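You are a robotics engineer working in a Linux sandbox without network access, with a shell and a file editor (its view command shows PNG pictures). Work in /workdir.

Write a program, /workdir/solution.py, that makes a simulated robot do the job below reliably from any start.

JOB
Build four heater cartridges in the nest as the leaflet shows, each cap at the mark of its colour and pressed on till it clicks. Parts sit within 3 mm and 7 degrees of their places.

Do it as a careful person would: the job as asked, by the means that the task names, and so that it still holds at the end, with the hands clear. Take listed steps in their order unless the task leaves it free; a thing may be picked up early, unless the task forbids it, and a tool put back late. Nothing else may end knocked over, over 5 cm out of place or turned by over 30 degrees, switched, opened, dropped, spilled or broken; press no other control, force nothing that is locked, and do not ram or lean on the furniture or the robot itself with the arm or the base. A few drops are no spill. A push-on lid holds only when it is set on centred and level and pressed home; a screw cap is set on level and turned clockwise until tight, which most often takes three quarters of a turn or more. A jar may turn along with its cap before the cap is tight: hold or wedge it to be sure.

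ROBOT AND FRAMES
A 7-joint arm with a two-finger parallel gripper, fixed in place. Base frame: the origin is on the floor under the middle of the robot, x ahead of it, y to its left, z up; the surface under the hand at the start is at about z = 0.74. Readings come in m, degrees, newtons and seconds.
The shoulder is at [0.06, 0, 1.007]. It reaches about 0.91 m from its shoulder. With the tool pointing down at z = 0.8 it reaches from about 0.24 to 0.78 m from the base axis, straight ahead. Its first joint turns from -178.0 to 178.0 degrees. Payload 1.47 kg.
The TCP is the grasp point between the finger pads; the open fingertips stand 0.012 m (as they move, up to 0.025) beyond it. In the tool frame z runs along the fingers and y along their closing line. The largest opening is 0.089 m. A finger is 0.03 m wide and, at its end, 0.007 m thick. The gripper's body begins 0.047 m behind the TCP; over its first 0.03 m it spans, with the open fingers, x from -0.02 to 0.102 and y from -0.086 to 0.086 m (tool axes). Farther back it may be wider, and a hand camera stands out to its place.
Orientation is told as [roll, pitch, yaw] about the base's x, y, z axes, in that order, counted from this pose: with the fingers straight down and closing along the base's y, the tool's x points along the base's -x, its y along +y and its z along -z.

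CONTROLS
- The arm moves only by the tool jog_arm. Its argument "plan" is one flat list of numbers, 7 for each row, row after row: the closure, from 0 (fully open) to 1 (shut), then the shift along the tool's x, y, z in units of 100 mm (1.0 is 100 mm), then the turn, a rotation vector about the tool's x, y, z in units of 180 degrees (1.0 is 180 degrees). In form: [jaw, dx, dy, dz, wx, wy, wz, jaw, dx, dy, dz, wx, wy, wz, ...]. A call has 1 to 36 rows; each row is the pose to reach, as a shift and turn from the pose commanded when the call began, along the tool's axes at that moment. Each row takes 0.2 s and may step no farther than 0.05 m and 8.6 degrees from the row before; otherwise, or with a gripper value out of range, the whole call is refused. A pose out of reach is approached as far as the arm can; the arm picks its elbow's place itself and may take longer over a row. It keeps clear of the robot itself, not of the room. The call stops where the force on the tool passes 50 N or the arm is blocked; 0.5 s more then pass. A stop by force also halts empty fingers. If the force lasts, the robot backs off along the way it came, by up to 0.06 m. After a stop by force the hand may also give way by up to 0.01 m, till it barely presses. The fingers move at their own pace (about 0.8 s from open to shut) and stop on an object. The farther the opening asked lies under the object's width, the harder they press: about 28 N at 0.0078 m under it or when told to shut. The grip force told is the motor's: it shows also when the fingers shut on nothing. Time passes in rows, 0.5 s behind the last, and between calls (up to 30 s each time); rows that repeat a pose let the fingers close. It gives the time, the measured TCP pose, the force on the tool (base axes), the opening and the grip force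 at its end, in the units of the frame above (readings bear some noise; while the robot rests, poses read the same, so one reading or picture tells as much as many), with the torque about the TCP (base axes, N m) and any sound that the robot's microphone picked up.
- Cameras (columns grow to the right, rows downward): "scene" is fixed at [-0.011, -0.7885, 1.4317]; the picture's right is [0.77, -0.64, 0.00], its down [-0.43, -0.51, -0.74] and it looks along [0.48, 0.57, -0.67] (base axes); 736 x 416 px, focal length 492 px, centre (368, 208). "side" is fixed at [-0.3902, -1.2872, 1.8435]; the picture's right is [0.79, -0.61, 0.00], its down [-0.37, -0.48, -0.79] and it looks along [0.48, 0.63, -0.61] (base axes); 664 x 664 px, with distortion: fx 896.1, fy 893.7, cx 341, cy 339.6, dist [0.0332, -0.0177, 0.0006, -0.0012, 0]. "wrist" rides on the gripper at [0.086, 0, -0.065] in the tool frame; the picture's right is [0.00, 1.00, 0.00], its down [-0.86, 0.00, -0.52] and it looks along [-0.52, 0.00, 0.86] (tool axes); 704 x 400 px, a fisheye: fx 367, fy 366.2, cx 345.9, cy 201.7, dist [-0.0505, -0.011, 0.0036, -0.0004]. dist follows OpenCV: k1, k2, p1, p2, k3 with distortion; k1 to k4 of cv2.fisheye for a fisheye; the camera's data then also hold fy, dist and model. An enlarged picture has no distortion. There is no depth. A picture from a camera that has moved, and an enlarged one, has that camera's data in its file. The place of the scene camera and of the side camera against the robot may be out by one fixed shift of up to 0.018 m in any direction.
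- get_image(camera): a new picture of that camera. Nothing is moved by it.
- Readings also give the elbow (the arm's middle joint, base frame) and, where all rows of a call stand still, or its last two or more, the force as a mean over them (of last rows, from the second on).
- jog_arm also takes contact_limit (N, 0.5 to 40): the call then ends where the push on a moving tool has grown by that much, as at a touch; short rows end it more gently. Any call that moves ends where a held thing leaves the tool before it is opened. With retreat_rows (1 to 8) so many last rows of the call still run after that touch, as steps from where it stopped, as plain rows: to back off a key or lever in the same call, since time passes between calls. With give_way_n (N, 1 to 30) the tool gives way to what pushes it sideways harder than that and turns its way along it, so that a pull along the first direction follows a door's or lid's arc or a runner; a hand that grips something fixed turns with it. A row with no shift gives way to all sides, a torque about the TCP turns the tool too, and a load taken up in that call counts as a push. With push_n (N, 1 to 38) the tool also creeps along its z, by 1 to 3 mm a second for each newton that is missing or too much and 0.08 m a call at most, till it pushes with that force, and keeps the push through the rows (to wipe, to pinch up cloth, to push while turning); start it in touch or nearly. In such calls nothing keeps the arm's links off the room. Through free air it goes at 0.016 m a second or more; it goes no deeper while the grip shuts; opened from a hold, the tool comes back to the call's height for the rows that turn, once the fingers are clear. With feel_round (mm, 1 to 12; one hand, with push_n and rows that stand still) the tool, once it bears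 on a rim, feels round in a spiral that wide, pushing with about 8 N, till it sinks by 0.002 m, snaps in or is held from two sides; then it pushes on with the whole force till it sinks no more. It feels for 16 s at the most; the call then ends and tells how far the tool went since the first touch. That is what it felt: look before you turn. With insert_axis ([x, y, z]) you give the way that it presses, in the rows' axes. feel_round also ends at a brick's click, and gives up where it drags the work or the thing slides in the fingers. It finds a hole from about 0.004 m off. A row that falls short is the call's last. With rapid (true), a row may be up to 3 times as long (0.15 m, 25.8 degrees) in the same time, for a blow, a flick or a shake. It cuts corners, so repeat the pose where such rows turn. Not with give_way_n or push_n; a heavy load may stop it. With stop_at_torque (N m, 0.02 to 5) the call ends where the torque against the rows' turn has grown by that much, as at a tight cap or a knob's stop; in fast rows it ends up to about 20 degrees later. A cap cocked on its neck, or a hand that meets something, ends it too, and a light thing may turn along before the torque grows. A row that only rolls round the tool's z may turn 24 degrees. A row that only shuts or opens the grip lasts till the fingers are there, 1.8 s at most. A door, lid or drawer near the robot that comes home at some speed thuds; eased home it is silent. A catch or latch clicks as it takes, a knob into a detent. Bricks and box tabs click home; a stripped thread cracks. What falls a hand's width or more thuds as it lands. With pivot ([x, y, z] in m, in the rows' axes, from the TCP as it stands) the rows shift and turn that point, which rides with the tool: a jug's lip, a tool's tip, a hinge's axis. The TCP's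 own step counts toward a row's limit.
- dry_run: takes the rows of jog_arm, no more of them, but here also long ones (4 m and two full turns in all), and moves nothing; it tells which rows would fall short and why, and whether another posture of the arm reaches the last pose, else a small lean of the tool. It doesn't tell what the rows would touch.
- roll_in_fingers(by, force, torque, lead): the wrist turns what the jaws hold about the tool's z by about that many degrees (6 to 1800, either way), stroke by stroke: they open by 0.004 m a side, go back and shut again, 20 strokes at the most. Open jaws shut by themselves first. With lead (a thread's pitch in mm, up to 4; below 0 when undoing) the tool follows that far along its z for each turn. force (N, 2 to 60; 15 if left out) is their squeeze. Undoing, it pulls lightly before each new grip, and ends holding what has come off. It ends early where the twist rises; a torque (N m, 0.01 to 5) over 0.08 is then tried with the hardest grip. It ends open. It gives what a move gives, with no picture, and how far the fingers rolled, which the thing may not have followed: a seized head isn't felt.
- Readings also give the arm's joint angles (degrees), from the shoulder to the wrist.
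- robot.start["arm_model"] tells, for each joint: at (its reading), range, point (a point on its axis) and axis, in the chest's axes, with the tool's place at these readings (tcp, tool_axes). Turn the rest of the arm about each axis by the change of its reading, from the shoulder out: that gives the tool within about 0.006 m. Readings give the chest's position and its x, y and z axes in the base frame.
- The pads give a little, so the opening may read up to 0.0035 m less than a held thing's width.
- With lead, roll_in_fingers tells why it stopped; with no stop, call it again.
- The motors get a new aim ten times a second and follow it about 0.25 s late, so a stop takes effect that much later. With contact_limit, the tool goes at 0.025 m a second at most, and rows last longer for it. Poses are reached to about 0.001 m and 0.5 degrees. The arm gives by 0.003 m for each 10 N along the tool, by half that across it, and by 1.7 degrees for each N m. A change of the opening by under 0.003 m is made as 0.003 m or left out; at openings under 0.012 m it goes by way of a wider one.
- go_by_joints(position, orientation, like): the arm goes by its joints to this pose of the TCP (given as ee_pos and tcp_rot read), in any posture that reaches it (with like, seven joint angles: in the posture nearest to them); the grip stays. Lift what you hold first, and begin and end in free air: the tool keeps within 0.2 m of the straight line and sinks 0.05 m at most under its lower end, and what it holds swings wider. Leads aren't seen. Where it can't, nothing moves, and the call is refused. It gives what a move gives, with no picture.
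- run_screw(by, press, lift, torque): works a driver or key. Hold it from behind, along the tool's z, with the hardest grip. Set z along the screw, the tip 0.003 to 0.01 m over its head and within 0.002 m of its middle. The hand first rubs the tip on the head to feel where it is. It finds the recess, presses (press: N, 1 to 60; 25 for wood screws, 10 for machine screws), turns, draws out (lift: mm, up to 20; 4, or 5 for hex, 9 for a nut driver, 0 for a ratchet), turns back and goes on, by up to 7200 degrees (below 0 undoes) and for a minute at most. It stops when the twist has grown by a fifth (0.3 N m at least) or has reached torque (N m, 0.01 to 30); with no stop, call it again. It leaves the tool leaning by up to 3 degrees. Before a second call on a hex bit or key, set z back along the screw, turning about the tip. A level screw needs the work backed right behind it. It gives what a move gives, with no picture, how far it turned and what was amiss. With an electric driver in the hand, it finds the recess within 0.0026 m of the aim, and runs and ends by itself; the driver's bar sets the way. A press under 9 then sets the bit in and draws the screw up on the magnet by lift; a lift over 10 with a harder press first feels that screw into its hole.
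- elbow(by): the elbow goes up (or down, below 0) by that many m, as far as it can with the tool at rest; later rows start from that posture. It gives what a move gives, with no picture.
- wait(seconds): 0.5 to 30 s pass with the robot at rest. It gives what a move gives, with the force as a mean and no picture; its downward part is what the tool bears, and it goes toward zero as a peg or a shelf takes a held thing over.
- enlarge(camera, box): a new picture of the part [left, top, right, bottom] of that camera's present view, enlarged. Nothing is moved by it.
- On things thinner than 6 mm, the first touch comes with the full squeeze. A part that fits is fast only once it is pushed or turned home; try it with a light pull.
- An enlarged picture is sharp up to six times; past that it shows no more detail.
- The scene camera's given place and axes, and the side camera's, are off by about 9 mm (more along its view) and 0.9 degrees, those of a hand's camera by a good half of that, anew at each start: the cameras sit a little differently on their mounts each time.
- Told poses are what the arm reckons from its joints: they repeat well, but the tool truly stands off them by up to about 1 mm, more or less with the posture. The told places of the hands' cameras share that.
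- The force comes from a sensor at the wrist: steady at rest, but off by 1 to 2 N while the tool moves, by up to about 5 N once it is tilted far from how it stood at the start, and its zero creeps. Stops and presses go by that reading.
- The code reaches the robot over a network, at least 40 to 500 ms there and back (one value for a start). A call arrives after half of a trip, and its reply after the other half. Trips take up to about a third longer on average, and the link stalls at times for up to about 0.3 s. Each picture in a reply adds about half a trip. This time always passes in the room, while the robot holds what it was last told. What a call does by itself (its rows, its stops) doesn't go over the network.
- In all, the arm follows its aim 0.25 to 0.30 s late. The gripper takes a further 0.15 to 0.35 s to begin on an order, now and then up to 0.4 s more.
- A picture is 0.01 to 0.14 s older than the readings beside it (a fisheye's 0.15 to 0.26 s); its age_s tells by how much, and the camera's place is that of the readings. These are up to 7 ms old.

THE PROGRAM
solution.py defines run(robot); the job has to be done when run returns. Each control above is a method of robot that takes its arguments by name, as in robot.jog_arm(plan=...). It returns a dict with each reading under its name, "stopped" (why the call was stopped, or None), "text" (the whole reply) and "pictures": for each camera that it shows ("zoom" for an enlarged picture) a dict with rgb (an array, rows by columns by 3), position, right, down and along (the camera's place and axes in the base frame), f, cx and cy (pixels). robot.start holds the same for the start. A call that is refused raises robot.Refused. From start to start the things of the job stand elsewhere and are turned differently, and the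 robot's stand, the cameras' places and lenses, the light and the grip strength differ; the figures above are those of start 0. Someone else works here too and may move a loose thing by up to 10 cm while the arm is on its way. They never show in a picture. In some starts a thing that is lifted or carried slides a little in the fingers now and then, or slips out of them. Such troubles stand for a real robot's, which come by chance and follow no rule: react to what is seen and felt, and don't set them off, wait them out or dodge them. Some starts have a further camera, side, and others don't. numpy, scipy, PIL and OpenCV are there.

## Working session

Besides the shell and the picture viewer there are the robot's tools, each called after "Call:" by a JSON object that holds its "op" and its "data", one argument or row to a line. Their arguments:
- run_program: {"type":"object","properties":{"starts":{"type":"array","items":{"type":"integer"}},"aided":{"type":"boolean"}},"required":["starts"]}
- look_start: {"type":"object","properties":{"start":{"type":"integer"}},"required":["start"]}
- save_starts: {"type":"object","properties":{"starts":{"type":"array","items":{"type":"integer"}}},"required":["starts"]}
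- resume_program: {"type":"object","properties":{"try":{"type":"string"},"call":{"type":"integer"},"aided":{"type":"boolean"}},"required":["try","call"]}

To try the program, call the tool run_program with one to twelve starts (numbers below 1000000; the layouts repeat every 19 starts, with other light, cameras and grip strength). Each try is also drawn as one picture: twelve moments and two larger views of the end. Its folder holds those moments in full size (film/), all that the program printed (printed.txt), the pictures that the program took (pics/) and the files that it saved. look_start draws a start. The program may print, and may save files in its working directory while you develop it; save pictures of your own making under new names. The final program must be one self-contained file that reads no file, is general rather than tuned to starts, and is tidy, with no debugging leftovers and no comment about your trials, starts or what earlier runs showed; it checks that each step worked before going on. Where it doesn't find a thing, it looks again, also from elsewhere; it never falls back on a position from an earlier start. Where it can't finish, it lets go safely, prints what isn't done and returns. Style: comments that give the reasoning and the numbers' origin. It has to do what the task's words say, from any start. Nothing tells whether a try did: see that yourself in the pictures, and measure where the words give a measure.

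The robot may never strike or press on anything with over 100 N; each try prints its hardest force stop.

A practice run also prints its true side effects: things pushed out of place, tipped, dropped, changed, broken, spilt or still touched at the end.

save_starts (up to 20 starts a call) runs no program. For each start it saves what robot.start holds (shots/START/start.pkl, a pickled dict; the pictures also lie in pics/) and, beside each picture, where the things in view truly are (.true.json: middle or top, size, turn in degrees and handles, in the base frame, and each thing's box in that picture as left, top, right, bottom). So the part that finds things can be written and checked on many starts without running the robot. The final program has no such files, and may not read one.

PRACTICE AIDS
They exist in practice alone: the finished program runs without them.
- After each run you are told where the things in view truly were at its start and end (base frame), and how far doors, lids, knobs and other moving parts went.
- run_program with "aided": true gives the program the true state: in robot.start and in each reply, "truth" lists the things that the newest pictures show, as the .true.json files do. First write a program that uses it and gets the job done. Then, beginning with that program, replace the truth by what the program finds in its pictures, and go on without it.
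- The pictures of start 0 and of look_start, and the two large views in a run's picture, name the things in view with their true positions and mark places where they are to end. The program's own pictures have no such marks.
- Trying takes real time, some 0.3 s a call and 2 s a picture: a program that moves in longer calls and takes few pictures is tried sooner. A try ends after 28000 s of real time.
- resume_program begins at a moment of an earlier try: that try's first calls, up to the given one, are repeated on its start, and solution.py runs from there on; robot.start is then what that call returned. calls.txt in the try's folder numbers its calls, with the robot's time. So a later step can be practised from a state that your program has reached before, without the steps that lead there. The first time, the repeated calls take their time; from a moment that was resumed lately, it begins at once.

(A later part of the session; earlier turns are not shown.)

```bash
cd /workdir && cat dev/p6_plan.py
```

```text
# ---------------------------------------------------------------------------
# Choosing how to hold a part, and from where to take and to bring it
# ---------------------------------------------------------------------------
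RAKE_STROKE = 44 * MM       # frees a part by a finger's width and more


@lru_cache(maxsize=64)
def hand_points(gap):
    """Points on the fingers, and on the rest of the hand, in the tool frame.

    The fingers thicken from their 7 mm ends; knuckles, housing and camera follow the task's figures.
    """
    tip = fingertip(gap)
    fingers = [(x, side * (gap / 2 + share * (7 * MM + back / 4)), tip - back)
               for x in np.linspace(-FINGER_HALF_WIDTH, FINGER_HALF_WIDTH, 7) for side in (-1, 1)
               for share, back in ((0, 0), (1, 0), (1, 0.012), (1, 0.025), (1, 0.04))]
    knuckles = 0.05 + 0.4 * gap
    slabs = (((-0.017, 0.017), gap / 2 + 0.03, tip - 0.055), ((-0.02, 0.02), knuckles, -0.045),
             ((0.02, 0.104), 0.045, -0.047), ((0.104, 0.104), 0.045, -0.085),
             ((-0.03, 0.03), 0.052, -0.085), ((-0.04, 0.04), 0.052, -0.11))
    body = [(x, y, z) for xs, half, z in slabs for x in np.linspace(*xs, 2 + int((xs[1] - xs[0]) / 0.02))
            for y in np.linspace(-half, half, 2 + int(half / 0.008))]
    wrist = [0.045 * heading(a) + z * UP for a in range(0, 360, 20) for z in (-0.14, -0.17, -0.2, -0.24, -0.28)]
    return np.array(fingers), np.array(body + wrist)


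class Room:
    """The survey's heights with the parts drawn in, to tell how crowded a pose of the hand is."""
    # (clearance, cost of having less): the fingers are set to a millimetre, the body is only known roughly.
    FINGER_MARGINS = ((2 * MM, np.inf), (4 * MM, 1.0), (6 * MM, 0.3))
    BODY_MARGINS = ((6 * MM, np.inf), (12 * MM, 1.0), (20 * MM, 0.4))

    def __init__(self, survey, parts):
        self.survey = survey
        tops = np.zeros_like(survey.heights)
        discs = [(point[2] + radius * np.linalg.norm(part.pose.axis[:2]), radius, *survey.cells(point))
                 for part in parts for point, radius in zip(*part.shape.spine(part.pose.p, part.pose.axis))]
        for top, radius, row, column in sorted(discs):
            cv2.circle(tops, (int(column), int(row)), round(radius / CELL), float(top), -1)
        self.heights = np.maximum(survey.heights, tops)
        self.ceiling = self.heights[~survey.tall].max()
        self.grown = {margin: cv2.dilate(self.heights, disc(margin))
                      for margin, _ in self.FINGER_MARGINS + self.BODY_MARGINS}

    def crowding(self, points, margins):
        """A cost for each set of points (sets by points by 3)."""
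        cells, cost = self.survey.cells(points), np.zeros(len(points))
        for margin, price in margins:
            # Heights are known better than outlines, so a little over half the margin does from above.
            cost[(points[..., 2] - 0.6 * margin < self.grown[margin][cells]).any(1)] += price
        return cost

    def hand_crowding(self, p, R, gap):
        return sum(self.crowding(p[:, None] + points @ R.transpose(0, 2, 1), margins)
                   for points, margins in zip(hand_points(gap), (self.FINGER_MARGINS, self.BODY_MARGINS)))

    def openness(self, shoulder):
        """For each place, how far the flat and empty ground round it goes; less where it is hard to reach."""
        survey = self.survey
        flat = cv2.morphologyEx(self.heights, cv2.MORPH_GRADIENT, np.ones((3, 3))) < 1 * MM
        flat &= (survey.mat | survey.trays) & (self.heights < survey.nest.bench + 2 * TRAY_FLOOR)
        return (np.minimum(CELL * ndimage.distance_transform_edt(flat), 0.08)
                - np.maximum(0, np.abs(apart(survey.grid, shoulder) - 0.48) - 0.06) / 3)

    def free_spots(self, shoulder, count=4):
        """Places to lay a part down, the roomiest first."""
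        grid, room, spots = self.survey.grid, self.openness(shoulder), []
        for _ in range(count):
            cell = np.unravel_index(np.argmax(room), room.shape)
            spots.append(at_height(grid[cell], self.heights[cell]))
            room[apart(grid, spots[-1]) < 0.07] -= 0.03
        return spots


class Passage:
    """How the hand, with what it holds, gets over the things on the bench."""

    def __init__(self, room, arm, load):
        self.room, self.arm = room, arm
        self.points = np.vstack([*hand_points(round(arm.gap, 3)), *load])

    def raised(self, ps, Rs, lift):
        """The places moved up till the whole hand is that far over all but the boxes and the leaflet."""
        return np.c_[ps[:, :2], np.maximum(ps[:, 2], self.room.ceiling + lift - (Rs[:, 2] @ self.points.T).min(1))]

    def ends(self, p, R, lift):
        return self.raised(np.array([self.arm.p, p]), np.array([self.arm.R, R]), lift)

    def clear(self, ps, Rs):
        """Whether the way is nowhere more crowded than at its ends."""
        costs = self.room.crowding(ps[:, None] + self.points @ Rs.transpose(0, 2, 1), Room.BODY_MARGINS)
        return costs.max() <= max(costs[0], costs[-1])

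    def swing(self, p, R):
        """The lowest safe way by the joints to over a pose: its start, its end and the posture there."""
        arm = self.arm
        for lift in (15 * MM, 40 * MM, 80 * MM, 120 * MM):
            start, end = self.ends(p, R, lift)
            (q,), (strain,), _ = arm.model.solve(end[None], R[None])
            ps, Rs = arm.joint_path(q)
            ps += np.linspace(start - arm.p, np.zeros(3), len(ps))
            # Where the wrist turns over, the hand strays farther from the even path.
            spare = 38 * MM if np.abs(q - arm.joints)[4:6].max() > 1 else 8 * MM
            if strain < np.inf and np.all(self.raised(ps, Rs, spare) == ps) and self.clear(ps, Rs):
                return start, end, q
        return None


@dataclass
class Hold:
    """A part's mark and axis in the tool frame, and the openings that go with that."""
    p: np.ndarray
    axis: np.ndarray
    width: float
    opening: float
    cost: float = 0.0
    usual: bool = False     # whether the part can go into its place from it

    @property
    def tilt(self):
        return np.degrees(np.arctan2(self.axis[0], -self.axis[2]))

    def tool_poses(self, pose):
        """The tool's poses that have the part in this pose: all turns about its axis, fingers not upward."""
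        frames = [np.column_stack([*across(axis), axis]) for axis in (pose.axis, self.axis)]
        R = frames[0] @ Rotation.from_euler("z", np.arange(0, 360, 10), degrees=True).as_matrix() @ frames[1].T
        R = R[R[:, 2, 2] < 0.1]
        return pose.p - R @ self.p, R

    def tool_pose_near(self, pose, R):
        """The tool's pose that has the part in this pose, turned as little as can be from R."""
        now = R @ self.axis
        R = turn(np.cross(now, pose.axis) + 1e-12, angle_between(now, pose.axis)) @ R
        return pose.p - R @ self.p, R


def rim_holds(shape, tilt, askew=0, grip=0, widest=8):
    """Holds across the axis, with the part's top tilted from the wrist toward the camera.

    Less deep, up to widest mm off the fingers' middle or less wide open costs more, but fits a tighter spot.
    """
    place, depth, width = np.array(shape.grips[grip]) * MM
    if (tilt or askew) and width < 2 * shape.radius - MM:
        return []       # the pads' corners would close on a wider piece
    axis = -heading(-tilt, askew)[[1, 2, 0]]
    usual = not askew and not grip and widest <= 8 and (-35 < tilt < 95 if shape is UNIT else abs(tilt) < 25)
    holds = [Hold(np.array([aside * MM, 0, fingertip(width) - share * depth]) + (shape.below - place) * axis, axis,
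                  width, width + play + 0.3 * abs(askew) * MM,
                  2 * (1 - share) + 0.06 * abs(aside) + 0.4 * (play < 10 * MM) + 0.05 * abs(askew), usual)
             for share in (1, 0.75, 0.5) for aside in sorted(range(-widest, widest + 1, 4), key=abs)
             for play in (12 * MM, 6 * MM)]
    # The gripper's body begins 47 mm behind the TCP.
    points, radii = shape.spine(holds[0].p, axis)
    return holds if (points[:, 2] - radii * abs(axis[0])).min() > -36 * MM else []


def face_holds(side):
    """A unit pinched by the two faces of its 8.7 mm disc, clear above the square shank's 6.4 mm
    corners. It serves beside a wall and at full stretch, but only to lay the unit elsewhere."""
    return [Hold(np.array([aside, 0, fingertip(8.7 * MM) + 7.5 * MM]), side * Y, 8.7 * MM, 19 * MM,
                 0.8 + 0.06 * abs(aside) / MM) for aside in np.array([0, -6, 6]) * MM]


def way_out(R):
    """Upward in the plane of the pads, so that the fingers slide off a part without pushing it."""
    return unit_vector(UP - R[2, 1] * R[:, 1])


def seated_pose(shape, bore):
    return Pose(bore + shape.seat * MM * UP, UP)


def release_height(shape, hold, bore):
    """How low the mark can be brought: to its seat, or till the fingers are 1.5 mm over the shell's rim."""
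    rim = bore[2] + (SHELL.seat * MM if shape in (WICK, UNIT) else 0)
    fingers = (hand_points(hold.width)[0] - hold.p) @ hold.axis
    return max(bore[2] + shape.seat * MM, rim + 1.5 * MM - fingers.min())


@dataclass
class Reach:
    """A pose of the tool with a hold, and what it costs in strain and crowding."""
    cost: float
    hold: Hold = None
    p: np.ndarray = None
    R: np.ndarray = None
    onward: np.ndarray = None       # for raking, the way that the hand goes from there


class Planner:
    """Finds the cheapest way to get a part from where it lies into its bore."""
    DETOUR = 3.0        # the cost of laying a part down and taking it anew

    def __init__(self, model, survey, parts, failures):
        self.model, self.parts, self.failures = model, parts, failures
        self.room = Room(survey, parts)

    def strain(self, p, R):
        """Of the worse of the pose and the one above it from which it is approached."""
        above = np.maximum(self.room.ceiling + 0.06 - p[:, 2], 0.04)[:, None] * UP
        _, strain, wrist = self.model.solve(np.r_[p, p + above], np.r_[R, R])
        # The wrist is about 60 mm in radius and must pass over things as high as the nest.
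        strain[wrist[:, 2] < self.room.survey.nest.bench + 0.11] = np.inf
        return strain.reshape(2, -1).max(0)

    def cheapest(self, groups):
        """The best of each group of reaches, once the arm's strain is counted in."""
        groups = [[reach for reach in group if reach.cost < np.inf] for group in groups]
        reaches = [reach for group in groups for reach in group]
        if reaches:
            strains = self.strain(np.array([r.p for r in reaches]), np.array([r.R for r in reaches]))
            for reach, strain in zip(reaches, strains):
                reach.cost += strain
        return [min(group, key=lambda reach: reach.cost, default=Reach(np.inf)) for group in groups]

    def priced(self, room, hold, p, R, costs):
        """These poses of the tool as reaches. Crowding and a lean of the hand add to their
        costs, and so does being within 20 mm and 25 degrees of a reach that has failed."""
        costs = costs + room.hand_crowding(p, R, hold.opening) + 2.5 * (1 + R[:, 2, 2]) ** 2
        for failed in self.failures:
            costs = costs + 2 * ((apart(p, failed.p) < 20 * MM) & ((R * failed.R).sum((1, 2)) > 2.8))
        return [Reach(cost, hold, *tool) for cost, *tool in zip(costs, p, R)]

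    def reaches(self, holds, pose):
        """For each turn of the tool about the part's axis, the hold of these that fits best."""
        table = [self.priced(self.room, hold, *hold.tool_poses(pose), hold.cost) for hold in holds]
        return [min(column, key=lambda reach: reach.cost) for column in zip(*table)]

    def insertions(self, shape, holds, bore):
        """For each hold, the best reach that brings the part into this bore."""
        room = Room(self.room.survey, [part for part in self.parts if apart(part.pose.p, bore) > 3 * MM])
        lowest = [Pose(at_height(bore, release_height(shape, hold, bore)), UP) for hold in holds]
        return self.cheapest(self.priced(room, replace(hold, opening=hold.width + 10 * MM), *hold.tool_poses(pose), 0)
                             for hold, pose in zip(holds, lowest))

    def picks(self, families, pose):
        return [pick for pick in self.cheapest(self.reaches(holds, pose) for holds in families) if pick.cost < np.inf]

    def plan(self, part, bore):
        """How to take the part, if there is a way, and the reach that lays it down first if that is needed."""
        shape = part.shape
        if part.upright:
            plain, = self.cheapest([self.reaches(rim_holds(shape, 0), part.pose)])
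            if plain.cost < self.DETOUR:
                return plain, None
        # No tilt is open that has the wrist lower than the part.
        rise = 90 - angle_between(part.pose.axis, UP)
        tilts = [tilt for tilt in range(-180, 180, 10) if abs(abs(tilt) - 90 + rise) < 80]
        ways = list(itertools.product(tilts, range(len(shape.grips))))
        picks = self.picks([rim_holds(shape, tilt, 0, grip) for tilt, grip in ways]
                           + ([face_holds(1), face_holds(-1)] if shape is UNIT else []), part.pose)
        # Friction holds a part that is taken with the pads' very edge or askew, well enough to lay it elsewhere.
        for askews in ((0,), (-12, 12), (-24, 24)):
            picks = picks or self.picks([rim_holds(shape, tilt, askew, grip, widest=12)
                                         for tilt, grip in ways for askew in askews], part.pose)
        # Only a unit goes in from lying. The rest are stood up, which also shows a shell's open end.
        direct = [pick for pick in picks if pick.hold.usual and (shape is UNIT or rise > 45)]
        insertions = self.insertions(shape, [pick.hold for pick in direct], bore)
        options = [(pick.cost + insertion.cost, pick, None) for pick, insertion in zip(direct, insertions)]
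        lies = None
        for pick in sorted(picks, key=lambda pick: pick.cost):
            if pick.cost + self.DETOUR + 1.5 < min((option[0] for option in options), default=np.inf):
                lies = lies or self.lies(shape)
                laying = self.laying(pick.hold, lies)
                options.append((pick.cost + laying.cost + self.DETOUR, pick, laying))
        return min((option for option in options if option[0] < np.inf), key=lambda option: option[0],
                   default=(np.inf, None, None))[1:]

    def lies(self, shape):
        """Ways to let a part go on a free spot: the spot, the part's pose and the cost of going on from there."""
        lies, directions = [], range(0, 360, 30)
        for spot in self.room.free_spots(self.model.shoulder):
            def resting(direction, rise):
                return Pose(spot + shape.over_lowest(rise) * UP, heading(direction, rise))

            # Lying on its side a part is best taken with the fingers leaning 15 degrees toward its foot.
            lying = [resting(direction, shape.toppled) for direction in directions]
            holds = rim_holds(shape, 75 - shape.toppled, grip=len(shape.grips) - 1)[::4]
            onward = self.cheapest(self.reaches(holds, pose) for pose in lying)
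            last_resort = 0 if shape is UNIT else 4 * self.DETOUR
            lies += [(spot, pose, reach.cost + last_resort) for pose, reach in zip(lying, onward)]
            if shape is not UNIT:
                onward, = self.cheapest([self.reaches(rim_holds(shape, 0)[::4], resting(0, 90))])
                lies.append((spot, resting(0, 90), onward.cost))
                # Let go aslant, it settles on its foot as long as its middle is over that.
                toppling = np.degrees(np.arctan2(shape.radius, shape.to_middle))
                lies += [(spot, resting(direction, 90 - share * toppling), onward.cost + 6 * share ** 2)
                         for direction in directions for share in (0.5, 0.75)]
        return lies

    def laying(self, hold, lies):
        """The reach that lets a held part go in the best of these ways, from 2 mm up."""
        reaches = []
        for spot, pose, cost in lies:
            p, R = hold.tool_poses(pose)
            # Where the fingers' corners reach lower than the part, it has to drop a little.
            corners = p[:, 2] + (R[:, 2] @ hand_points(hold.opening)[0].T).min(1)
            drop = np.maximum(spot[2] + 2 * MM - corners, 0)
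            reaches += self.priced(self.room, hold, p + (2 * MM + drop)[:, None] * UP, R,
                                   cost + np.where(drop < 18 * MM, 0.3 * drop / MM, np.inf))
        return self.cheapest([sorted(reaches, key=lambda reach: reach.cost)[:150]])[0]

    def raking(self, part):
        """The reach that has the low edge of the shut, leaning fingers over the back of a
        part, from where they can draw it into the open."""
        shape, axis, room = part.shape, part.pose.axis, self.room
        points, radii = shape.spine(part.pose.p, axis)
        points, radii = points[radii > 0.6 * shape.radius], radii[radii > 0.6 * shape.radius]
        middle, half_heights = points.mean(0), radii * np.linalg.norm(axis[:2])
        bottom, top = (points[:, 2] - half_heights).min(), (points[:, 2] + half_heights).max()
        openness, reaches = room.openness(self.model.shoulder), []
        edge = Hold(np.array([-FINGER_HALF_WIDTH, 0, fingertip(0)]), UP, 0, 0)
        R = np.array([hand_facing(facing, lean) for facing in range(0, 360, 30) for lean in (25, 45, 65)])
        for way in map(heading, range(0, 360, 20)):
            path = room.survey.cells(points + np.linspace(0, RAKE_STROKE, 8)[:, None, None] * way)
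            # A mean rise of 2 mm along the way costs as much as 20 mm less room at its end.
            rise = np.maximum(room.grown[6 * MM] + room.survey.floor - bottom, 0)[path].mean()
            cost = rise / (2 * MM) - openness[path][-1].mean() / (20 * MM) + np.abs(R[:, :, 1] @ way)
            back = ((middle - points) @ way + radii * np.linalg.norm(np.cross(way, axis))).max()
            # Behind the part is best. Under a higher wall the edge has to make do with its top.
            for behind, price in ((back + 3 * MM, 0), (back / 2, 2), (0, 3)):
                p = at_height(middle - behind * way, top + 8 * MM) - R @ edge.p
                costs = cost + price + room.hand_crowding(p + RAKE_STROKE * way, R, 0)
                reaches += [replace(reach, onward=way) for reach in self.priced(room, edge, p, R, costs)]
        reaches.sort(key=lambda reach: reach.cost)
        return self.cheapest([reaches[:600]])[0], top + 8 * MM - bottom
```

```bash
cd /workdir && sed -n 1,330p dev/p7_build.py
```

```text
# ---------------------------------------------------------------------------
# The work itself
# ---------------------------------------------------------------------------
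class Eyes:
    """The wrist camera."""

    def __init__(self, robot, arm):
        self.robot, self.arm = robot, arm
        self.mount, self.mount_error = None, np.zeros(6)
        # Rows of: told place of the camera - TCP reading = tool's axes @ mount + bias. To begin with, bias = 0.
        self.equations = np.c_[np.zeros((3, 3)), np.eye(3), np.zeros(3)]
        self.lens = self.wide().picture

    def view(self, picture):
        """The camera's told mount can differ from the task's figure by millimetres, and the TCP reading
        has a bias of up to 1 mm. Pictures at many turns of the hand tell the one from the other."""
        arm = self.arm
        lever = picture["position"] - (arm.p + arm.reading_offset)
        self.equations = np.r_[self.equations, np.c_[arm.R, np.eye(3), lever]]
        self.mount = np.linalg.lstsq(self.equations[:, :6], self.equations[:, 6], rcond=None)[0][:3]
        view = View(picture, self.mount, self.mount_error, arm.gap)
        arm.agree_with(view)
        return view

    def keep_still(self):
        """The arm follows 0.3 s late, and a picture is up to 0.26 s older than the place told with it."""
        self.arm.read(self.robot.wait(seconds=0.5))

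    def wide(self):
        self.keep_still()
        return self.view(self.robot.get_image(camera="wrist")["pictures"]["wrist"])

    def close_up(self, parts, margin):
        """An enlarged picture that takes in these parts and a margin round them."""
        self.keep_still()
        right, down, along = (self.arm.R @ CAMERA_AXES).T
        now = View(dict(self.lens, position=self.arm.p + self.arm.R @ self.mount, right=right, down=down, along=along),
                   self.mount, self.mount_error, self.arm.gap)
        points, radii = (np.concatenate(values) for values in
                         zip(*(part.shape.spine(part.pose.p, part.pose.axis) for part in parts)))
        pixels = now.project(points + (radii + margin)[:, None] * np.array([right, -right, down, -down])[:, None])
        low, high = pixels.min((0, 1)), pixels.max((0, 1))
        size = np.array(self.lens["rgb"].shape[1::-1])
        half = np.clip((high - low).max(), 60, size[1] - 2) / 2
        middle = np.clip((low + high) / 2, half, size - half)
        box = [*(middle - half).tolist(), *(middle + half).tolist()]
        return self.view(self.robot.enlarge(camera="wrist", box=box)["pictures"]["zoom"])


class Builder:
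    OVERVIEW = 0.30         # the TCP's height over the bench at which the hand clears the leaflet
    HOVER = 35 * MM         # from a grip back to where the part is looked at
    GOOD_FIT = 0.45         # in close-ups true parts fit by 0.55 to 0.98, wrong poses by under 0.4
    ATTEMPTS = 10

    def __init__(self, robot):
        self.arm = Arm(robot)
        self.eyes = Eyes(robot, self.arm)
        self.nest = self.survey = None
        self.stacks = {}        # the parts that are built in, for each colour
        self.loose = []         # the parts that were seen lying about
        self.failures = []      # reaches that did not work out
        self.held = self.hold = None
        self.in_work = None     # the shape and the colour being built in

    # ----- getting about -----

    def built(self):
        return [part for stack in self.stacks.values() for part in stack]

    def known(self):
        return self.loose + self.built()

    def planner(self, without=None):
        parts = [part for part in self.known() if part is not without]
        return Planner(self.arm.model, self.survey, parts, self.failures)

    def around(self, point):
        """The known things that may hide a part at this point."""
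        things = self.loose + [part for colour in self.stacks for part in self.in_nest(colour)]
        return [part for part in things if apart(part.middle, point) < 0.1]

    def overview(self, target):
        """The tool's pose high over the bench with the camera looking at a point from above."""
        shoulder = self.arm.model.shoulder
        distance, direction = apart(target, shoulder), azimuth(target - shoulder)
        # Any nearer and the elbow leans back against the robot's pole; any farther and the arm is at full stretch.
        camera = np.clip(distance, 0.44, 0.66)
        # With a lean of 31 degrees the camera looks straight down, from 0.04 m beyond the TCP and
        # 0.4 m over the bench. 8 degrees less keep the point away from the fingers in the picture.
        lean = 23 + np.degrees(np.arctan2(distance - camera, 0.4))
        return (at_height(shoulder + (camera - 0.04) * heading(direction), BENCH + self.OVERVIEW),
                hand_facing(direction, lean))

    def expect_held(self):
        """Empty jaws stand at the opening asked with no force, or are shut on each other."""
        for _ in range(2):
            if not self.held or (self.arm.grip_force > 1.5 and self.arm.gap > self.hold.width / 2):
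                return
            self.arm.set_opening(self.arm.opening)
        lost, self.held = self.held, None
        raise Trouble(f"the {lost.shape.name} is not in the fingers")

    def feel(self, move, *pose, **options):
        """Runs a move and gives the reason if it was stopped. The robot's own alarm that a
        part has left the fingers can be false, so the grip decides that."""
        for _ in range(4):
            stopped = move(*pose, **options)
            self.expect_held()
            if "left the tool" not in (stopped or ""):
                break
        return stopped

    def go(self, move, *pose):
        stopped = self.feel(move, *pose)
        if stopped:
            raise Trouble(f"the arm was stopped on its way: {stopped}")

    def swing(self, p, R):
        self.go(self.arm.swing, p, R, self.arm.model.solve(p[None], R[None])[0][0])

    def travel(self, p, R, may_detour=True):
        """Up, across and down to a pose in free air."""
        arm, shoulder, load = self.arm, self.arm.model.shoulder, []
        if self.held:
            spine, radii = self.held.shape.spine(self.hold.p, self.hold.axis)
            load = [spine + radii[:, None] * side for side in (X, -X, UP, -UP)]
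        passage = Passage(Room(self.survey, self.known()), arm, load)
        start, end = passage.ends(p, R, 15 * MM)
        q = arm.model.solve(end[None], R[None])[0][0]
        turns = np.array([arm.R, *arm.joint_path(q)[1][1:-1], R])
        straight = passage.raised(np.linspace(start, end, len(turns)), turns, 15 * MM)
        near = np.abs(q - arm.joints).max() < 0.3
        swing = None if near else passage.swing(p, R)
        if swing:
            start, end, q = swing
            if start[2] > arm.p[2] + 2 * MM:
                self.go(arm.move, start)
            self.go(arm.swing, end, R, q)
        elif may_detour and not (near and passage.clear(straight, turns)):
            print(f"    detour {arm.p.round(2)} {p.round(2)}") #DEV
            between = azimuth(arm.p + p - 2 * shoulder)
            self.travel(at_height(shoulder + 0.4 * heading(between), BENCH + 0.25), hand_facing(between), False)
            self.travel(p, R, False)
        else:
            corners = [0, -1] if near else slice(None)
            self.go(arm.follow, [*zip(straight[corners], turns[corners]), (p, R)])
        if np.linalg.norm(arm.p - p) > 1.5 * MM:
            self.go(arm.move, p, R)
        if np.linalg.norm(arm.p - p) > 4 * MM or angle_between(arm.R[:, 2], R[:, 2]) > 3:
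            raise Trouble("the arm did not get to where it was sent")

    def go_to_look(self, target):
        """A picture from short of the overview serves too, since it comes with the camera's place."""
        try:
            (self.travel if self.survey else self.swing)(*self.overview(target))
        except Trouble as trouble:
            print(f"on the way to a look: {trouble}")
            self.clear_hand()

    # ----- finding things -----

    def find_the_nest(self):
        """Looks round till the nest is found and the camera calibrated on it."""
        problem = "the nest is nowhere to be seen"
        for distance, direction in itertools.product((0.36, 0.5, 0.65), (15, -15, -45, 45, 75)):
            try:
                self.swing(*self.overview(self.arm.model.shoulder + distance * heading(direction)))
                self.nest = find_nest(self.eyes.wide())
                if self.nest:
                    return self.calibrate_on_nest()
            except Trouble as trouble:
                problem = str(trouble)
                self.arm.move(at_height(self.arm.p, BENCH + self.OVERVIEW))
        raise GiveUp(problem)

    def calibrate_on_nest(self):
        """Gives the pictures of the whole bench that were taken on the way."""
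        # Turning and leaning the hand about the marks tells the camera's shift from its tilt.
        marks, views = np.mean(list(self.nest.marks.values()), axis=0), []
        for facing, lean, distance in ((0, 25, 0.27), (-60, 0, 0.21), (-120, 20, 0.25), (-50, -15, 0.27),
                                       (0, 0, 0.20), (50, 25, 0.21), (120, 0, 0.23), (65, -10, 0.28)):
            R = hand_facing(azimuth(self.nest.back) + facing, lean)
            self.swing(marks - R @ (self.eyes.mount + distance * CAMERA_AXES[:, 2]), R)
            views.append(self.eyes.wide())
        self.go(self.arm.move, at_height(self.arm.p, BENCH + self.OVERVIEW))
        from_above = self.look_over_bench()
        self.eyes.mount_error, self.nest = calibrate(views + from_above, self.nest)
        self.stacks = {colour: [] for colour in self.nest.bores}
        return from_above

    def look_over_bench(self, shift=0.0):
        """Wide pictures that show every place within reach at least twice."""
        self.arm.set_opening(FULL_OPENING)
        views = []
        for along, back in ((-0.14, 0.14), (-0.38, 0.08), (-0.36, -0.14), (-0.18, -0.19), (0, -0.21), (0.2, -0.19),
                            (0.44, -0.18), (0.32, -0.03), (0.52, 0.1), (0.3, 0.16), (0.1, 0.06)):
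            self.go_to_look(self.nest.point(along + shift, back + shift / 2, 0))
            views.append(self.eyes.wide())
        return views

    def missing(self, shape):
        return [colour for colour, stack in self.stacks.items() if len(stack) <= STEPS.index(shape)]

    def lacking(self, shape):
        """How many parts of this shape are not accounted for."""
        return len(self.missing(shape)) - sum(part.shape is shape for part in self.loose)

    def take_stock(self, views):
        """Maps the bench and accounts for the parts still needed. What has moved is looked at closely."""
        before, first = self.loose, self.survey and self.survey.first
        self.survey, self.loose = Survey(views, self.nest, first), []
        doubtful = []
        for shape in (CAP, SHELL, WICK, CONTACT, UNIT):
            others = []
            for part in self.survey.ready_parts(shape, self.known() + doubtful) if self.lacking(shape) else []:
                same = [old for old in before if old.shape is shape and apart(old.pose.p, part.pose.p) < 5 * MM
                        and angle_between(old.pose.axis, part.pose.axis) < 15]
                laid_out = not first and part.upright and self.survey.trays[self.survey.cells(part.pose.p)]
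                if self.lacking(shape) and (same or laid_out):
                    self.loose += same[:1] or [part]
                else:
                    others.append(part)
            doubtful += others[:self.lacking(shape)]
        for trials in itertools.chain(([part] for part in doubtful), self.hiding_places()):
            if trials:
                self.inspect(trials)
        self.survey.slim()

    def hiding_places(self):
        """While parts are lacking: for one likely place after the other, what might lie there."""
        def at(spot):
            return [Part(shape, Pose(spot + shape.to_middle * UP, UP)) for shape in STEPS if self.lacking(shape)]

        def unknown(spot):
            return not any(part.covers(spot) for part in self.known())

        if any(map(self.lacking, STEPS)) and self.in_work:
            yield from map(at, itertools.islice(filter(unknown, self.survey.newcomers()), 6))
            # Caught in the mouth of the bore that it was meant for.
            shape, colour = self.in_work
            yield at(self.nest.bores[colour] + ((shape.seat + 25) * MM - shape.to_middle) * UP)
        for shape in STEPS:
            for part in self.survey.suspects(shape, self.known())[:6] if self.lacking(shape) else []:
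                yield [part] if self.lacking(shape) and unknown(part.middle) else []

    def inspect(self, trials):
        """Looks closely, from two sides, at a place where one of these parts may be, and books what is there."""
        middle, views, around = trials[0].middle, [], self.around(trials[0].middle)
        sideways = np.cross(UP, unit_vector(at_height(middle - self.arm.model.shoulder, 0)))
        for side in (0.09, -0.09):
            self.go_to_look(middle + side * sideways)
            views.append(self.eyes.close_up(trials, 35 * MM))
            views[-1].in_the_way = around
        # Known parts may draw the fit to themselves. The second go is made without their edges.
        for left_out in ([], [part for part in around if part.shape is not BLOCK])[:1 + bool(around)]:
            for view in views:
                view.leave_out(left_out)
            part = max((self.measured(trial, views) for trial in trials), key=lambda part: part.pose.fit)
            trace("inspect", part.shape, views, part.pose, "wiped" * bool(left_out)) #DEV
            if self.believable(part):
                self.loose.insert(0, part)
                return True
        return False

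    def believable(self, part):
        """What is built or booked already has round edges too, and must not be taken for another part."""
        under = [other for other in self.known() if other.covers(part.middle)]
        twin = any(other.shape is part.shape and np.linalg.norm(other.middle - part.middle) < 10 * MM
                   for other in under)
        sunk = any(apart(other.pose.p, part.middle) < 12 * MM and part.middle[2] < other.pose.p[2]
                   for stack in self.stacks.values() for other in stack
                   if len(stack) != STEPS.index(part.shape) or part.pose.axis[2] < 0.9)
        inside = self.survey.clearance(part.shape, part.pose, ndimage.minimum_filter) < -NEST_HEIGHT
        # Two like things, one in each view, make a phantom in mid-air.
        points, radii = part.shape.spine(part.pose.p, part.pose.axis)
        ground = Room(self.survey, self.known()).grown[12 * MM][self.survey.cells(points)]
        afloat = np.min(points[:, 2] - radii - ground) > HEIGHT_DOUBT
        return part.pose.fit > (0.6 if under else self.GOOD_FIT) and not (twin or sunk or inside or afloat)

    def measured(self, trial, views):
        """The part that fits these close views best, starting from a guess at it."""
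        shape = trial.shape
        starts = search(shape, views, [trial.pose], (X, Y, UP), 6 * MM, 1.5 * MM)
        pose = best_fit(shape, views, starts, reach=2 * MM)
        pose.fit = self.agreement(shape, views, pose)
        # A shell's outline is the same end for end, so a known direction is kept.
        if pose.fit < (0.5 if shape in (SHELL, UNIT) else 0.8):
            other = any_pose(shape, views, trial.middle)
            other.fit = self.agreement(shape, views, other)
            pose = max(pose, other, key=lambda pose: pose.fit)
        # The fit is good to about a degree, and what stands on its end stands plumb.
        if abs(pose.axis[2]) > np.cos(np.radians(3)):
            pose.axis = np.sign(pose.axis[2]) * UP
        # A wick is the same both ways up, and a shell that stands shows which end is open.
        if shape in (SHELL, WICK) and pose.axis[2] < (-0.7 if shape is SHELL else 0):
            pose = pose.end_for_end(shape)
        if shape is SHELL and pose.axis[2] > 0.7 and not looks_open(views[0], pose):
            pose = pose.end_for_end(shape)
        return Part(shape, self.survey.settled(shape, pose), cap_colour(views[0], pose) if shape is CAP else "")

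    @staticmethod
    def agreement(shape, views, pose):
        """The worst fit in any view, each allowed the millimetre by which the arm may stand off."""
        return min(refine(shape, [view], pose, view.axes.T[:2], reach=1.2 * MM).fit for view in views)

    def on_hand(self, shape, colour):
        """The loose parts that would do for this bore. If none is in sight, looks anew from other places."""
        for shift in (None, 0.06, -0.06, 0):
            if shift is not None:
                self.take_stock(self.look_over_bench(shift))
            parts = [part for part in self.loose if part.shape is shape and part.colour in ("", colour)]
            if parts:
                return parts
        raise GiveUp("none is to be seen")

    # ----- handling -----

    def pick(self, part, reach):
        """Looks at the part from just above, takes it and lifts it free."""
        arm, shape, hold = self.arm, part.shape, reach.hold
        self.failures.append(reach)     # till it has worked
        arm.set_opening(hold.opening)
        self.travel(reach.p + self.HOVER * way_out(reach.R), reach.R)
        self.loose.remove(part)
        view = self.eyes.close_up([part], 10 * MM)
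        view.in_the_way = self.around(part.middle)
        if part.upright:
```

```bash
cd /workdir && sed -n 331,660p dev/p7_build.py
```

```text
            pose = best_fit(shape, [view], search(shape, [view], [part.pose], (X, Y), 8 * MM), tipping=False)
        else:
            # Two views gave a lying part's slope better than this one can, and its height to the tray's floor.
            poses = []
            for height in (0, -TRAY_FLOOR, TRAY_FLOOR):
                guesses = [Pose(part.pose.p + height * UP, turn(UP, angle) @ part.pose.axis) for angle in (0, -3, 3)]
                poses += [refine(shape, [view], start, (X, Y), across(start.axis)[:1])
                          for start in search(shape, [view], guesses, (X, Y), 8 * MM, keep=5)]
            # A long outline fits nearly as well when shifted along itself, so each mm of shift costs a little.
            pose = max(poses, key=lambda pose: pose.fit - np.linalg.norm((pose.p - part.pose.p) / MM * [0.01, 0.01, 0.02]))
        trace("pick", shape, [view], pose) #DEV
        if pose.fit < self.GOOD_FIT or (shape is CAP and cap_colour(view, pose) != part.colour):
            raise Trouble(f"the {shape.name} is no longer where it was seen")
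        if shape is SHELL and part.upright and not looks_open(view, pose):
            raise Trouble("the shell stands upside down")
        p, R = hold.tool_pose_near(pose, reach.R)
        self.go(arm.move, p + 0.6 * self.HOVER * way_out(R), R)
        if arm.move(p, R, contact_limit=5) and np.linalg.norm(arm.p - p) > 2 * MM:
            raise Trouble(f"the fingers met something short of the {shape.name}")
        arm.set_opening(max(hold.width - shape.squeeze * MM, 0))
        print(f"    grip {arm.gap / MM:.1f} {arm.grip_force} f {arm.force}") #DEV
        # A rigid part reads at most its width. A tray's wall would add 3.5 mm, and the tray would come along.
        if arm.gap > hold.width + 1.5 * MM:
            arm.set_opening(hold.opening)
            raise Trouble(f"the fingers closed on more than the {shape.name}")
        # The pads centre the part between them; in their plane it is where the arm has really got to.
        place, axis = np.where(Y, [hold.p, hold.axis], [pose.p - arm.p, pose.axis] @ arm.R)
        self.held, self.hold = part, replace(hold, p=place, axis=unit_vector(axis))
        self.expect_held()
        self.failures.pop()
        self.go(arm.move, p + self.HOVER * way_out(R), R)

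    def let_go(self):
        self.held = None
        self.arm.set_opening(self.hold.width + 10 * MM)
        self.go(self.arm.move, self.arm.p + self.HOVER * way_out(self.arm.R))

    def pose_in_hand(self):
        return Pose(self.arm.p + self.arm.R @ self.hold.p, self.arm.R @ self.hold.axis)

    def lay_down(self, reach):
        """Lets the held part go where the reach has it, and sees how it has come to lie."""
        self.failures.append(reach)     # till it has worked
        self.travel(reach.p + 25 * MM * UP, reach.R)
        self.feel(self.arm.move, reach.p - 1.5 * MM * UP, reach.R, contact_limit=3)
        part = replace(self.held, pose=self.pose_in_hand())
        self.let_go()
        if not self.inspect([part]):
            raise Trouble(f"the {part.shape.name} did not stay where it was laid")
        self.failures.pop()

    def rake(self, part):
        """Draws a part that is wedged in somewhere into the open, and sees how it has come to lie."""
        arm = self.arm
        reach, depth = self.planner(without=part).raking(part)
        if reach.cost == np.inf:
            raise Trouble(f"there is no room or reach to get at the {part.shape.name}")
        print(f"rake {part.shape.name} at {part.pose.p.round(4)} {part.pose.axis.round(2)} way {reach.onward.round(2)} cost {reach.cost:.1f} lean {angle_between(reach.R[:, 2], -UP):.0f} facing {azimuth(reach.R[:, 2]):.0f} depth {depth / MM:.0f}") #DEV
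        self.failures.append(reach)     # a second go shall be a different one
        arm.set_opening(0)
        self.travel(reach.p, reach.R)
        self.loose.remove(part)
        unloaded, lowest = arm.force, reach.p[2] - depth + 4 * MM
        # The edge feels its way down whatever is there, to 4 mm over the ground. Pressed on by
        # 1 mm, which is 3 N, it takes the part along by friction if it doesn't get behind it.
        for _ in range(11):
            if (arm.force - unloaded)[2] < 2 and arm.p[2] > lowest + 1 * MM:
                if arm.move(at_height(arm.p, lowest), contact_limit=2):
                    arm.move(arm.p - 1 * MM * UP)
            print(f"    edge {(arm.p[2] - lowest) / MM + 4:.1f} f {(arm.force - unloaded).round(1)}") #DEV
            if arm.move(arm.p + RAKE_STROKE / 11 * reach.onward, contact_limit=10):
                break
        moved = replace(part, pose=Pose(part.pose.p + 0.7 * at_height(arm.p - reach.p, 0), part.pose.axis))
        self.go(arm.move, arm.p + (depth + 10 * MM) * UP)
        arm.set_opening(FULL_OPENING)
        if not self.inspect([moved]):
            raise Trouble(f"the {part.shape.name} did not come along with the fingers")

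    def put_down(self):
        """Frees the fingers of what they still hold: on a free spot if they can, else right below."""
        for _ in range(2):
            try:
                if self.held:
                    planner = self.planner()
                    laying = planner.laying(self.hold, planner.lies(self.held.shape))
                    if laying.cost < np.inf:
                        self.lay_down(laying)
            except Trouble as trouble:
                print(f"while putting a part down: {trouble}")
        if self.held:
            self.arm.move(at_height(self.arm.p, self.nest.bench), contact_limit=3)
            self.held = None
            self.arm.set_opening(self.arm.gap + 10 * MM)

    def clear_hand(self):
        """After trouble: puts down what is still held, and backs the fingers out of where they are."""
        self.put_down()
        if self.arm.move(self.arm.p + self.HOVER * way_out(self.arm.R)):
            # Rows are blocked close to the robot's own body, from where its joints still find a way.
            above = self.arm.p + 0.15 * UP
            self.swing(above, hand_facing(azimuth(above - self.arm.model.shoulder)))

    def in_nest(self, colour):
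        """The nest's body round a bore and what is built into it."""
        return [Part(BLOCK, Pose(self.nest.bores[colour], UP))] + self.stacks[colour]

    def held_shape(self):
        shape = self.held.shape
        return replace(shape, squash=self.arm.gap / self.hold.width) if shape is WICK else shape

    def see_held(self, colour):
        """Measures the hold anew; gives the picture, and whether the part has moved in the fingers.
        Between flat pads it can only slide and swivel."""
        shape, told = self.held_shape(), self.pose_in_hand()
        mouth = Pose(self.nest.bores[colour] + SHELL.seat * MM * UP * bool(self.stacks[colour]), UP)
        view = self.eyes.close_up([Part(shape, told), Part(BORE, mouth)], 8 * MM)
        view.in_the_way = self.in_nest(colour)
        R, told = view.tool_R, self.pose_in_hand()
        starts = search(shape, [view], [told], (R[:, 0], R[:, 2]), 4 * MM, keep=2)
        pose = best_fit(shape, [view], starts, tipping=False)
        swivelled = refine(shape, [view], pose, (X, Y, UP), [np.cross(told.axis, R[:, 1])])
        if swivelled.fit < 0.6:
            guesses = [Pose(told.p, turn(R[:, 1], angle) @ told.axis) for angle in range(-48, 49, 4)]
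            for start in search(shape, [view], guesses, (R[:, 0], R[:, 2]), 18 * MM, 1.2 * MM, keep=5):
                other = refine(shape, [view], start, (X, Y, UP), [np.cross(start.axis, R[:, 1])])
                swivelled = max(swivelled, other, key=lambda pose: pose.fit)
        if swivelled.fit > pose.fit + 0.02:
            pose = swivelled
        trace("held", shape, [view], pose) #DEV
        if pose.fit < self.GOOD_FIT:
            raise Trouble(f"the {shape.name} is not to be made out in the fingers")
        # The distance from the camera is told by the part's size alone, and that is good to a percent
        # or two. While the part shows where it should, the known hold is the better guess for it.
        sight = unit_vector(told.p - view.eye)
        if np.linalg.norm(np.cross(pose.p - told.p, sight)) < 1.2 * MM:
            pose.p = pose.p - 0.7 * ((pose.p - told.p) @ sight) * sight
        self.hold = replace(self.hold, p=(pose.p - view.tool_p) @ R, axis=pose.axis @ R)
        return view, np.linalg.norm(pose.p - told.p) > 3 * MM or angle_between(pose.axis, told.axis) > 4

    def see_target(self, colour, view):
        """The point that the held part's axis must go through. Seen in the same picture as the
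        part, the arm's own error of up to a millimetre drops out."""
        shape, stack = self.held.shape, self.stacks[colour]
        guide = stack[0 if shape in (WICK, UNIT) else -1] if stack else Part(BORE, Pose(self.nest.bores[colour], UP))
        view.in_the_way = [part for part in self.in_nest(colour) if part is not guide]
        view.in_the_way.append(Part(shape, self.pose_in_hand()))
        pose = refine(guide.shape, [view], guide.pose, (X, Y), reach=1 * MM)
        trace("target", guide.shape, [view], pose) #DEV
        if pose.fit < self.GOOD_FIT or apart(pose.p, guide.pose.p) > 2.5 * MM:
            pose = guide.pose
        return pose.p + (WIRE_END * pose.axis if shape is CONTACT else 0)

    def insert(self, colour):
        """Brings the held part over its bore, lines it up by sight and lowers it by feel."""
        arm, shape, bore, stack = self.arm, self.held.shape, self.nest.bores[colour], self.stacks[colour]
        top = bore[2] + (0, SHELL.seat * MM, SHELL.seat * MM, WIRE_TOP, WIRE_TOP)[len(stack)]
        over = Pose(at_height(bore, top + 12 * MM + shape.below), UP)
        nudges = [(0, 0), (0, 0), (1, 0), (-1, 0), (0, 1), (0, -1), (2, 0), (-2, 0)]
        planned = None
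        for _ in range(14):
            if planned is None or abs(self.hold.tilt - planned.hold.tilt) > 6:
                planned, = self.planner().insertions(shape, [self.hold], bore)
                if planned.cost == np.inf or not -40 < self.hold.tilt < 100:
                    raise Trouble(f"the {shape.name} has swivelled too far in the fingers")
            self.travel(*self.hold.tool_pose_near(over, planned.R))
            view, moved = self.see_held(colour)
            if moved:
                continue
            if not nudges:
                break
            facing = unit_vector(at_height(np.cross(arm.R[:, 1], UP), 0))
            target = self.see_target(colour, view) + 0.7 * MM * np.array(nudges.pop(0)) @ [facing, arm.R[:, 1]]
            p, R = self.hold.tool_pose_near(Pose(at_height(target, over.p[2] - 5 * MM), UP), arm.R)
            self.go(arm.move, p, R)
            lowest = release_height(shape, self.hold, bore)
            on_seat = lowest < bore[2] + (shape.seat + 1) * MM
            bottom = arm.p - (self.pose_in_hand().p[2] - lowest + 2 * MM * on_seat) * UP
            self.feel(arm.move, bottom, contact_limit=shape.push)
            short = self.pose_in_hand().p[2] - lowest
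            print(f"    lowered: short {short / MM:.1f} aim-bore {((target - bore)[:2] / MM).round(1)} err {((arm.p - bottom)[:2] / MM).round(1)} f {arm.force} {arm.clicked}") #DEV
            # A part that caught on an edge may have slid in the fingers instead of stopping the hand.
            if short < (CAP_PROUD if shape is CAP else 3 * MM) and not self.see_held(colour)[1]:
                self.let_go()
                return
            self.go(arm.move, p, R)
        raise Trouble(f"the {shape.name} does not go in")

    def see_seated(self, shape, colour):
        """Looks into the bore; gives the part's pose if it is there, seated or standing proud."""
        seat = seated_pose(shape, self.nest.bores[colour])
        R = hand_facing(azimuth(self.nest.back))
        self.travel(at_height(seat.p - 0.03 * self.nest.back, self.nest.bench + 0.15), R)
        view = self.eyes.close_up([Part(shape, seat)], 12 * MM)
        view.in_the_way = self.in_nest(colour)
        # Higher up, the rim of the shell can pass for a part, so the fit has to be better there.
        for heights, least_fit in (((0, 2), 0.58), (range(4, 40, 4), 0.68)):
            guesses = [Pose(seat.p + height * MM * UP, UP) for height in heights]
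            starts = search(shape, [view], guesses, (X, Y, UP), 2.1 * MM, 0.7 * MM)
            pose = best_fit(shape, [view], starts, tipping=False, reach=0.7 * MM)
            trace("seated", shape, [view], pose, f"off {((pose.p - seat.p) / MM).round(1)}") #DEV
            in_line = apart(pose.p, seat.p) < 2.5 * MM
            if pose.fit > least_fit and in_line and (shape is not SHELL or looks_open(view, pose)):
                return best_fit(shape, [view], [pose], tipping=shape is UNIT, reach=0.5 * MM)
        return None

    def press_cap(self, cap):
        """Presses on both sides of the brass contact with the fingertips, harder and harder, till it clicks."""
        arm, R = self.arm, hand_facing(azimuth(self.nest.back))
        arm.set_opening(19 * MM)
        touch = cap.p + fingertip(19 * MM) * UP
        self.travel(touch + 10 * MM * UP, R)
        unloaded = arm.force
        arm.move(touch - 6 * MM * UP, R, contact_limit=3)
        start, pressed = arm.p, np.zeros(3)
        for _ in range(16):
            force = arm.force - unloaded
            print(f"    press {force.round(1)} {((arm.p - start) / MM).round(1)} {arm.clicked}") #DEV
            if arm.clicked or force[2] > 44:
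                break
            # The arm gives about 0.4 mm for each N, and strays sideways as it does; that is taken back.
            step = at_height(start - arm.p + 0.1 * MM * force, -np.clip(0.3 * (48 - force[2]), 0.8, 2.5) * MM)
            pressed += step
            if arm.move(arm.p + step):
                break
        arm.move(arm.p - pressed)
        arm.move(start + 15 * MM * UP, R)
        return arm.clicked

    def finish_part(self, shape, colour):
        """Checks that the part is in its place, a cap pressed on, and books it; tells whether it is there."""
        pose = self.see_seated(shape, colour)
        if pose and shape is CAP and not self.arm.clicked:
            if not self.press_cap(pose):
                raise GiveUp("it does not click")
            pose = self.see_seated(shape, colour)
        seat = seated_pose(shape, self.nest.bores[colour])
        if not pose or pose.p[2] > seat.p[2] + 3 * MM:
            return False
        self.stacks[colour].append(Part(shape, Pose(seat.p, pose.axis)))
        return True

    def fit_part(self, shape, colour):
        """One part from where it lies into its place, or to where it can be taken better."""
        parts = self.on_hand(shape, colour)
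        for part in parts:
            pick, laying = self.planner(without=part).plan(part, self.nest.bores[colour])
            # After every third failure at one place the part is drawn out of it instead.
            if pick and sum(apart(failed.p, part.middle) < 50 * MM for failed in self.failures) % 4 != 3:
                break
        else:
            self.rake(parts[0])
            return
        print(f"{shape.name} {colour}: at {part.pose.p.round(4)} {part.pose.axis.round(2)} fit {part.pose.fit:.2f} tilt {pick.hold.tilt:.0f} {(pick.hold.p / MM).round()} cost {pick.cost:.1f} {'lay %.1f' % laying.cost if laying else ''}") #DEV
        self.pick(part, pick)
        if laying:
            self.lay_down(laying)
            return
        self.insert(colour)
        if not self.finish_part(shape, colour):
            raise Trouble(f"the {shape.name} is not in its place")

    def build_in(self, shape, colour):
        """Keeps at one part till it is in. After any trouble it finds out anew where things are."""
        self.in_work, self.failures, self.arm.clicked, troubled = (shape, colour), [], False, False
        for _ in range(self.ATTEMPTS):
            try:
                if troubled:
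                    self.clear_hand()
                    # A part that slipped out over its bore may well have fallen into it.
                    if self.finish_part(shape, colour):
                        return
                    self.take_stock(self.look_over_bench())
                    troubled = False
                self.fit_part(shape, colour)
                if colour not in self.missing(shape):
                    return
            except Trouble as trouble:
                print(f"{colour} {shape.name}: {trouble}; looking again")
                troubled = True
        self.clear_hand()
        raise GiveUp(f"it is not in after {self.ATTEMPTS} attempts")

    def build(self):
        self.take_stock(self.find_the_nest())
        for step, shape in enumerate(STEPS):
            # From the right: a unit goes in with the hand on its side, over the shells still empty.
            for colour, stack in reversed(self.stacks.items()):
                try:
                    if len(stack) == step:
                        self.build_in(shape, colour)
                except GiveUp as reason:
                    print(f"{colour} {shape.name}: given up, as {reason}")

    def report(self):
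        undone = {colour: [shape.name for shape in STEPS[len(self.stacks.get(colour, ())):]] for colour in HUES}
        for colour, names in undone.items():
            if names:
                print(f"Not done: the {colour} cartridge lacks its {', '.join(names)}.")
        if not any(undone.values()):
            print("All four cartridges are built.")


def run(robot):
    builder = Builder(robot)
    try:
        builder.build()
    except (Trouble, GiveUp) as reason:
        print(f"Stopped, as {reason}")
    builder.put_down()
    builder.arm.move(at_height(builder.arm.p, BENCH + builder.OVERVIEW))
    builder.report()
```

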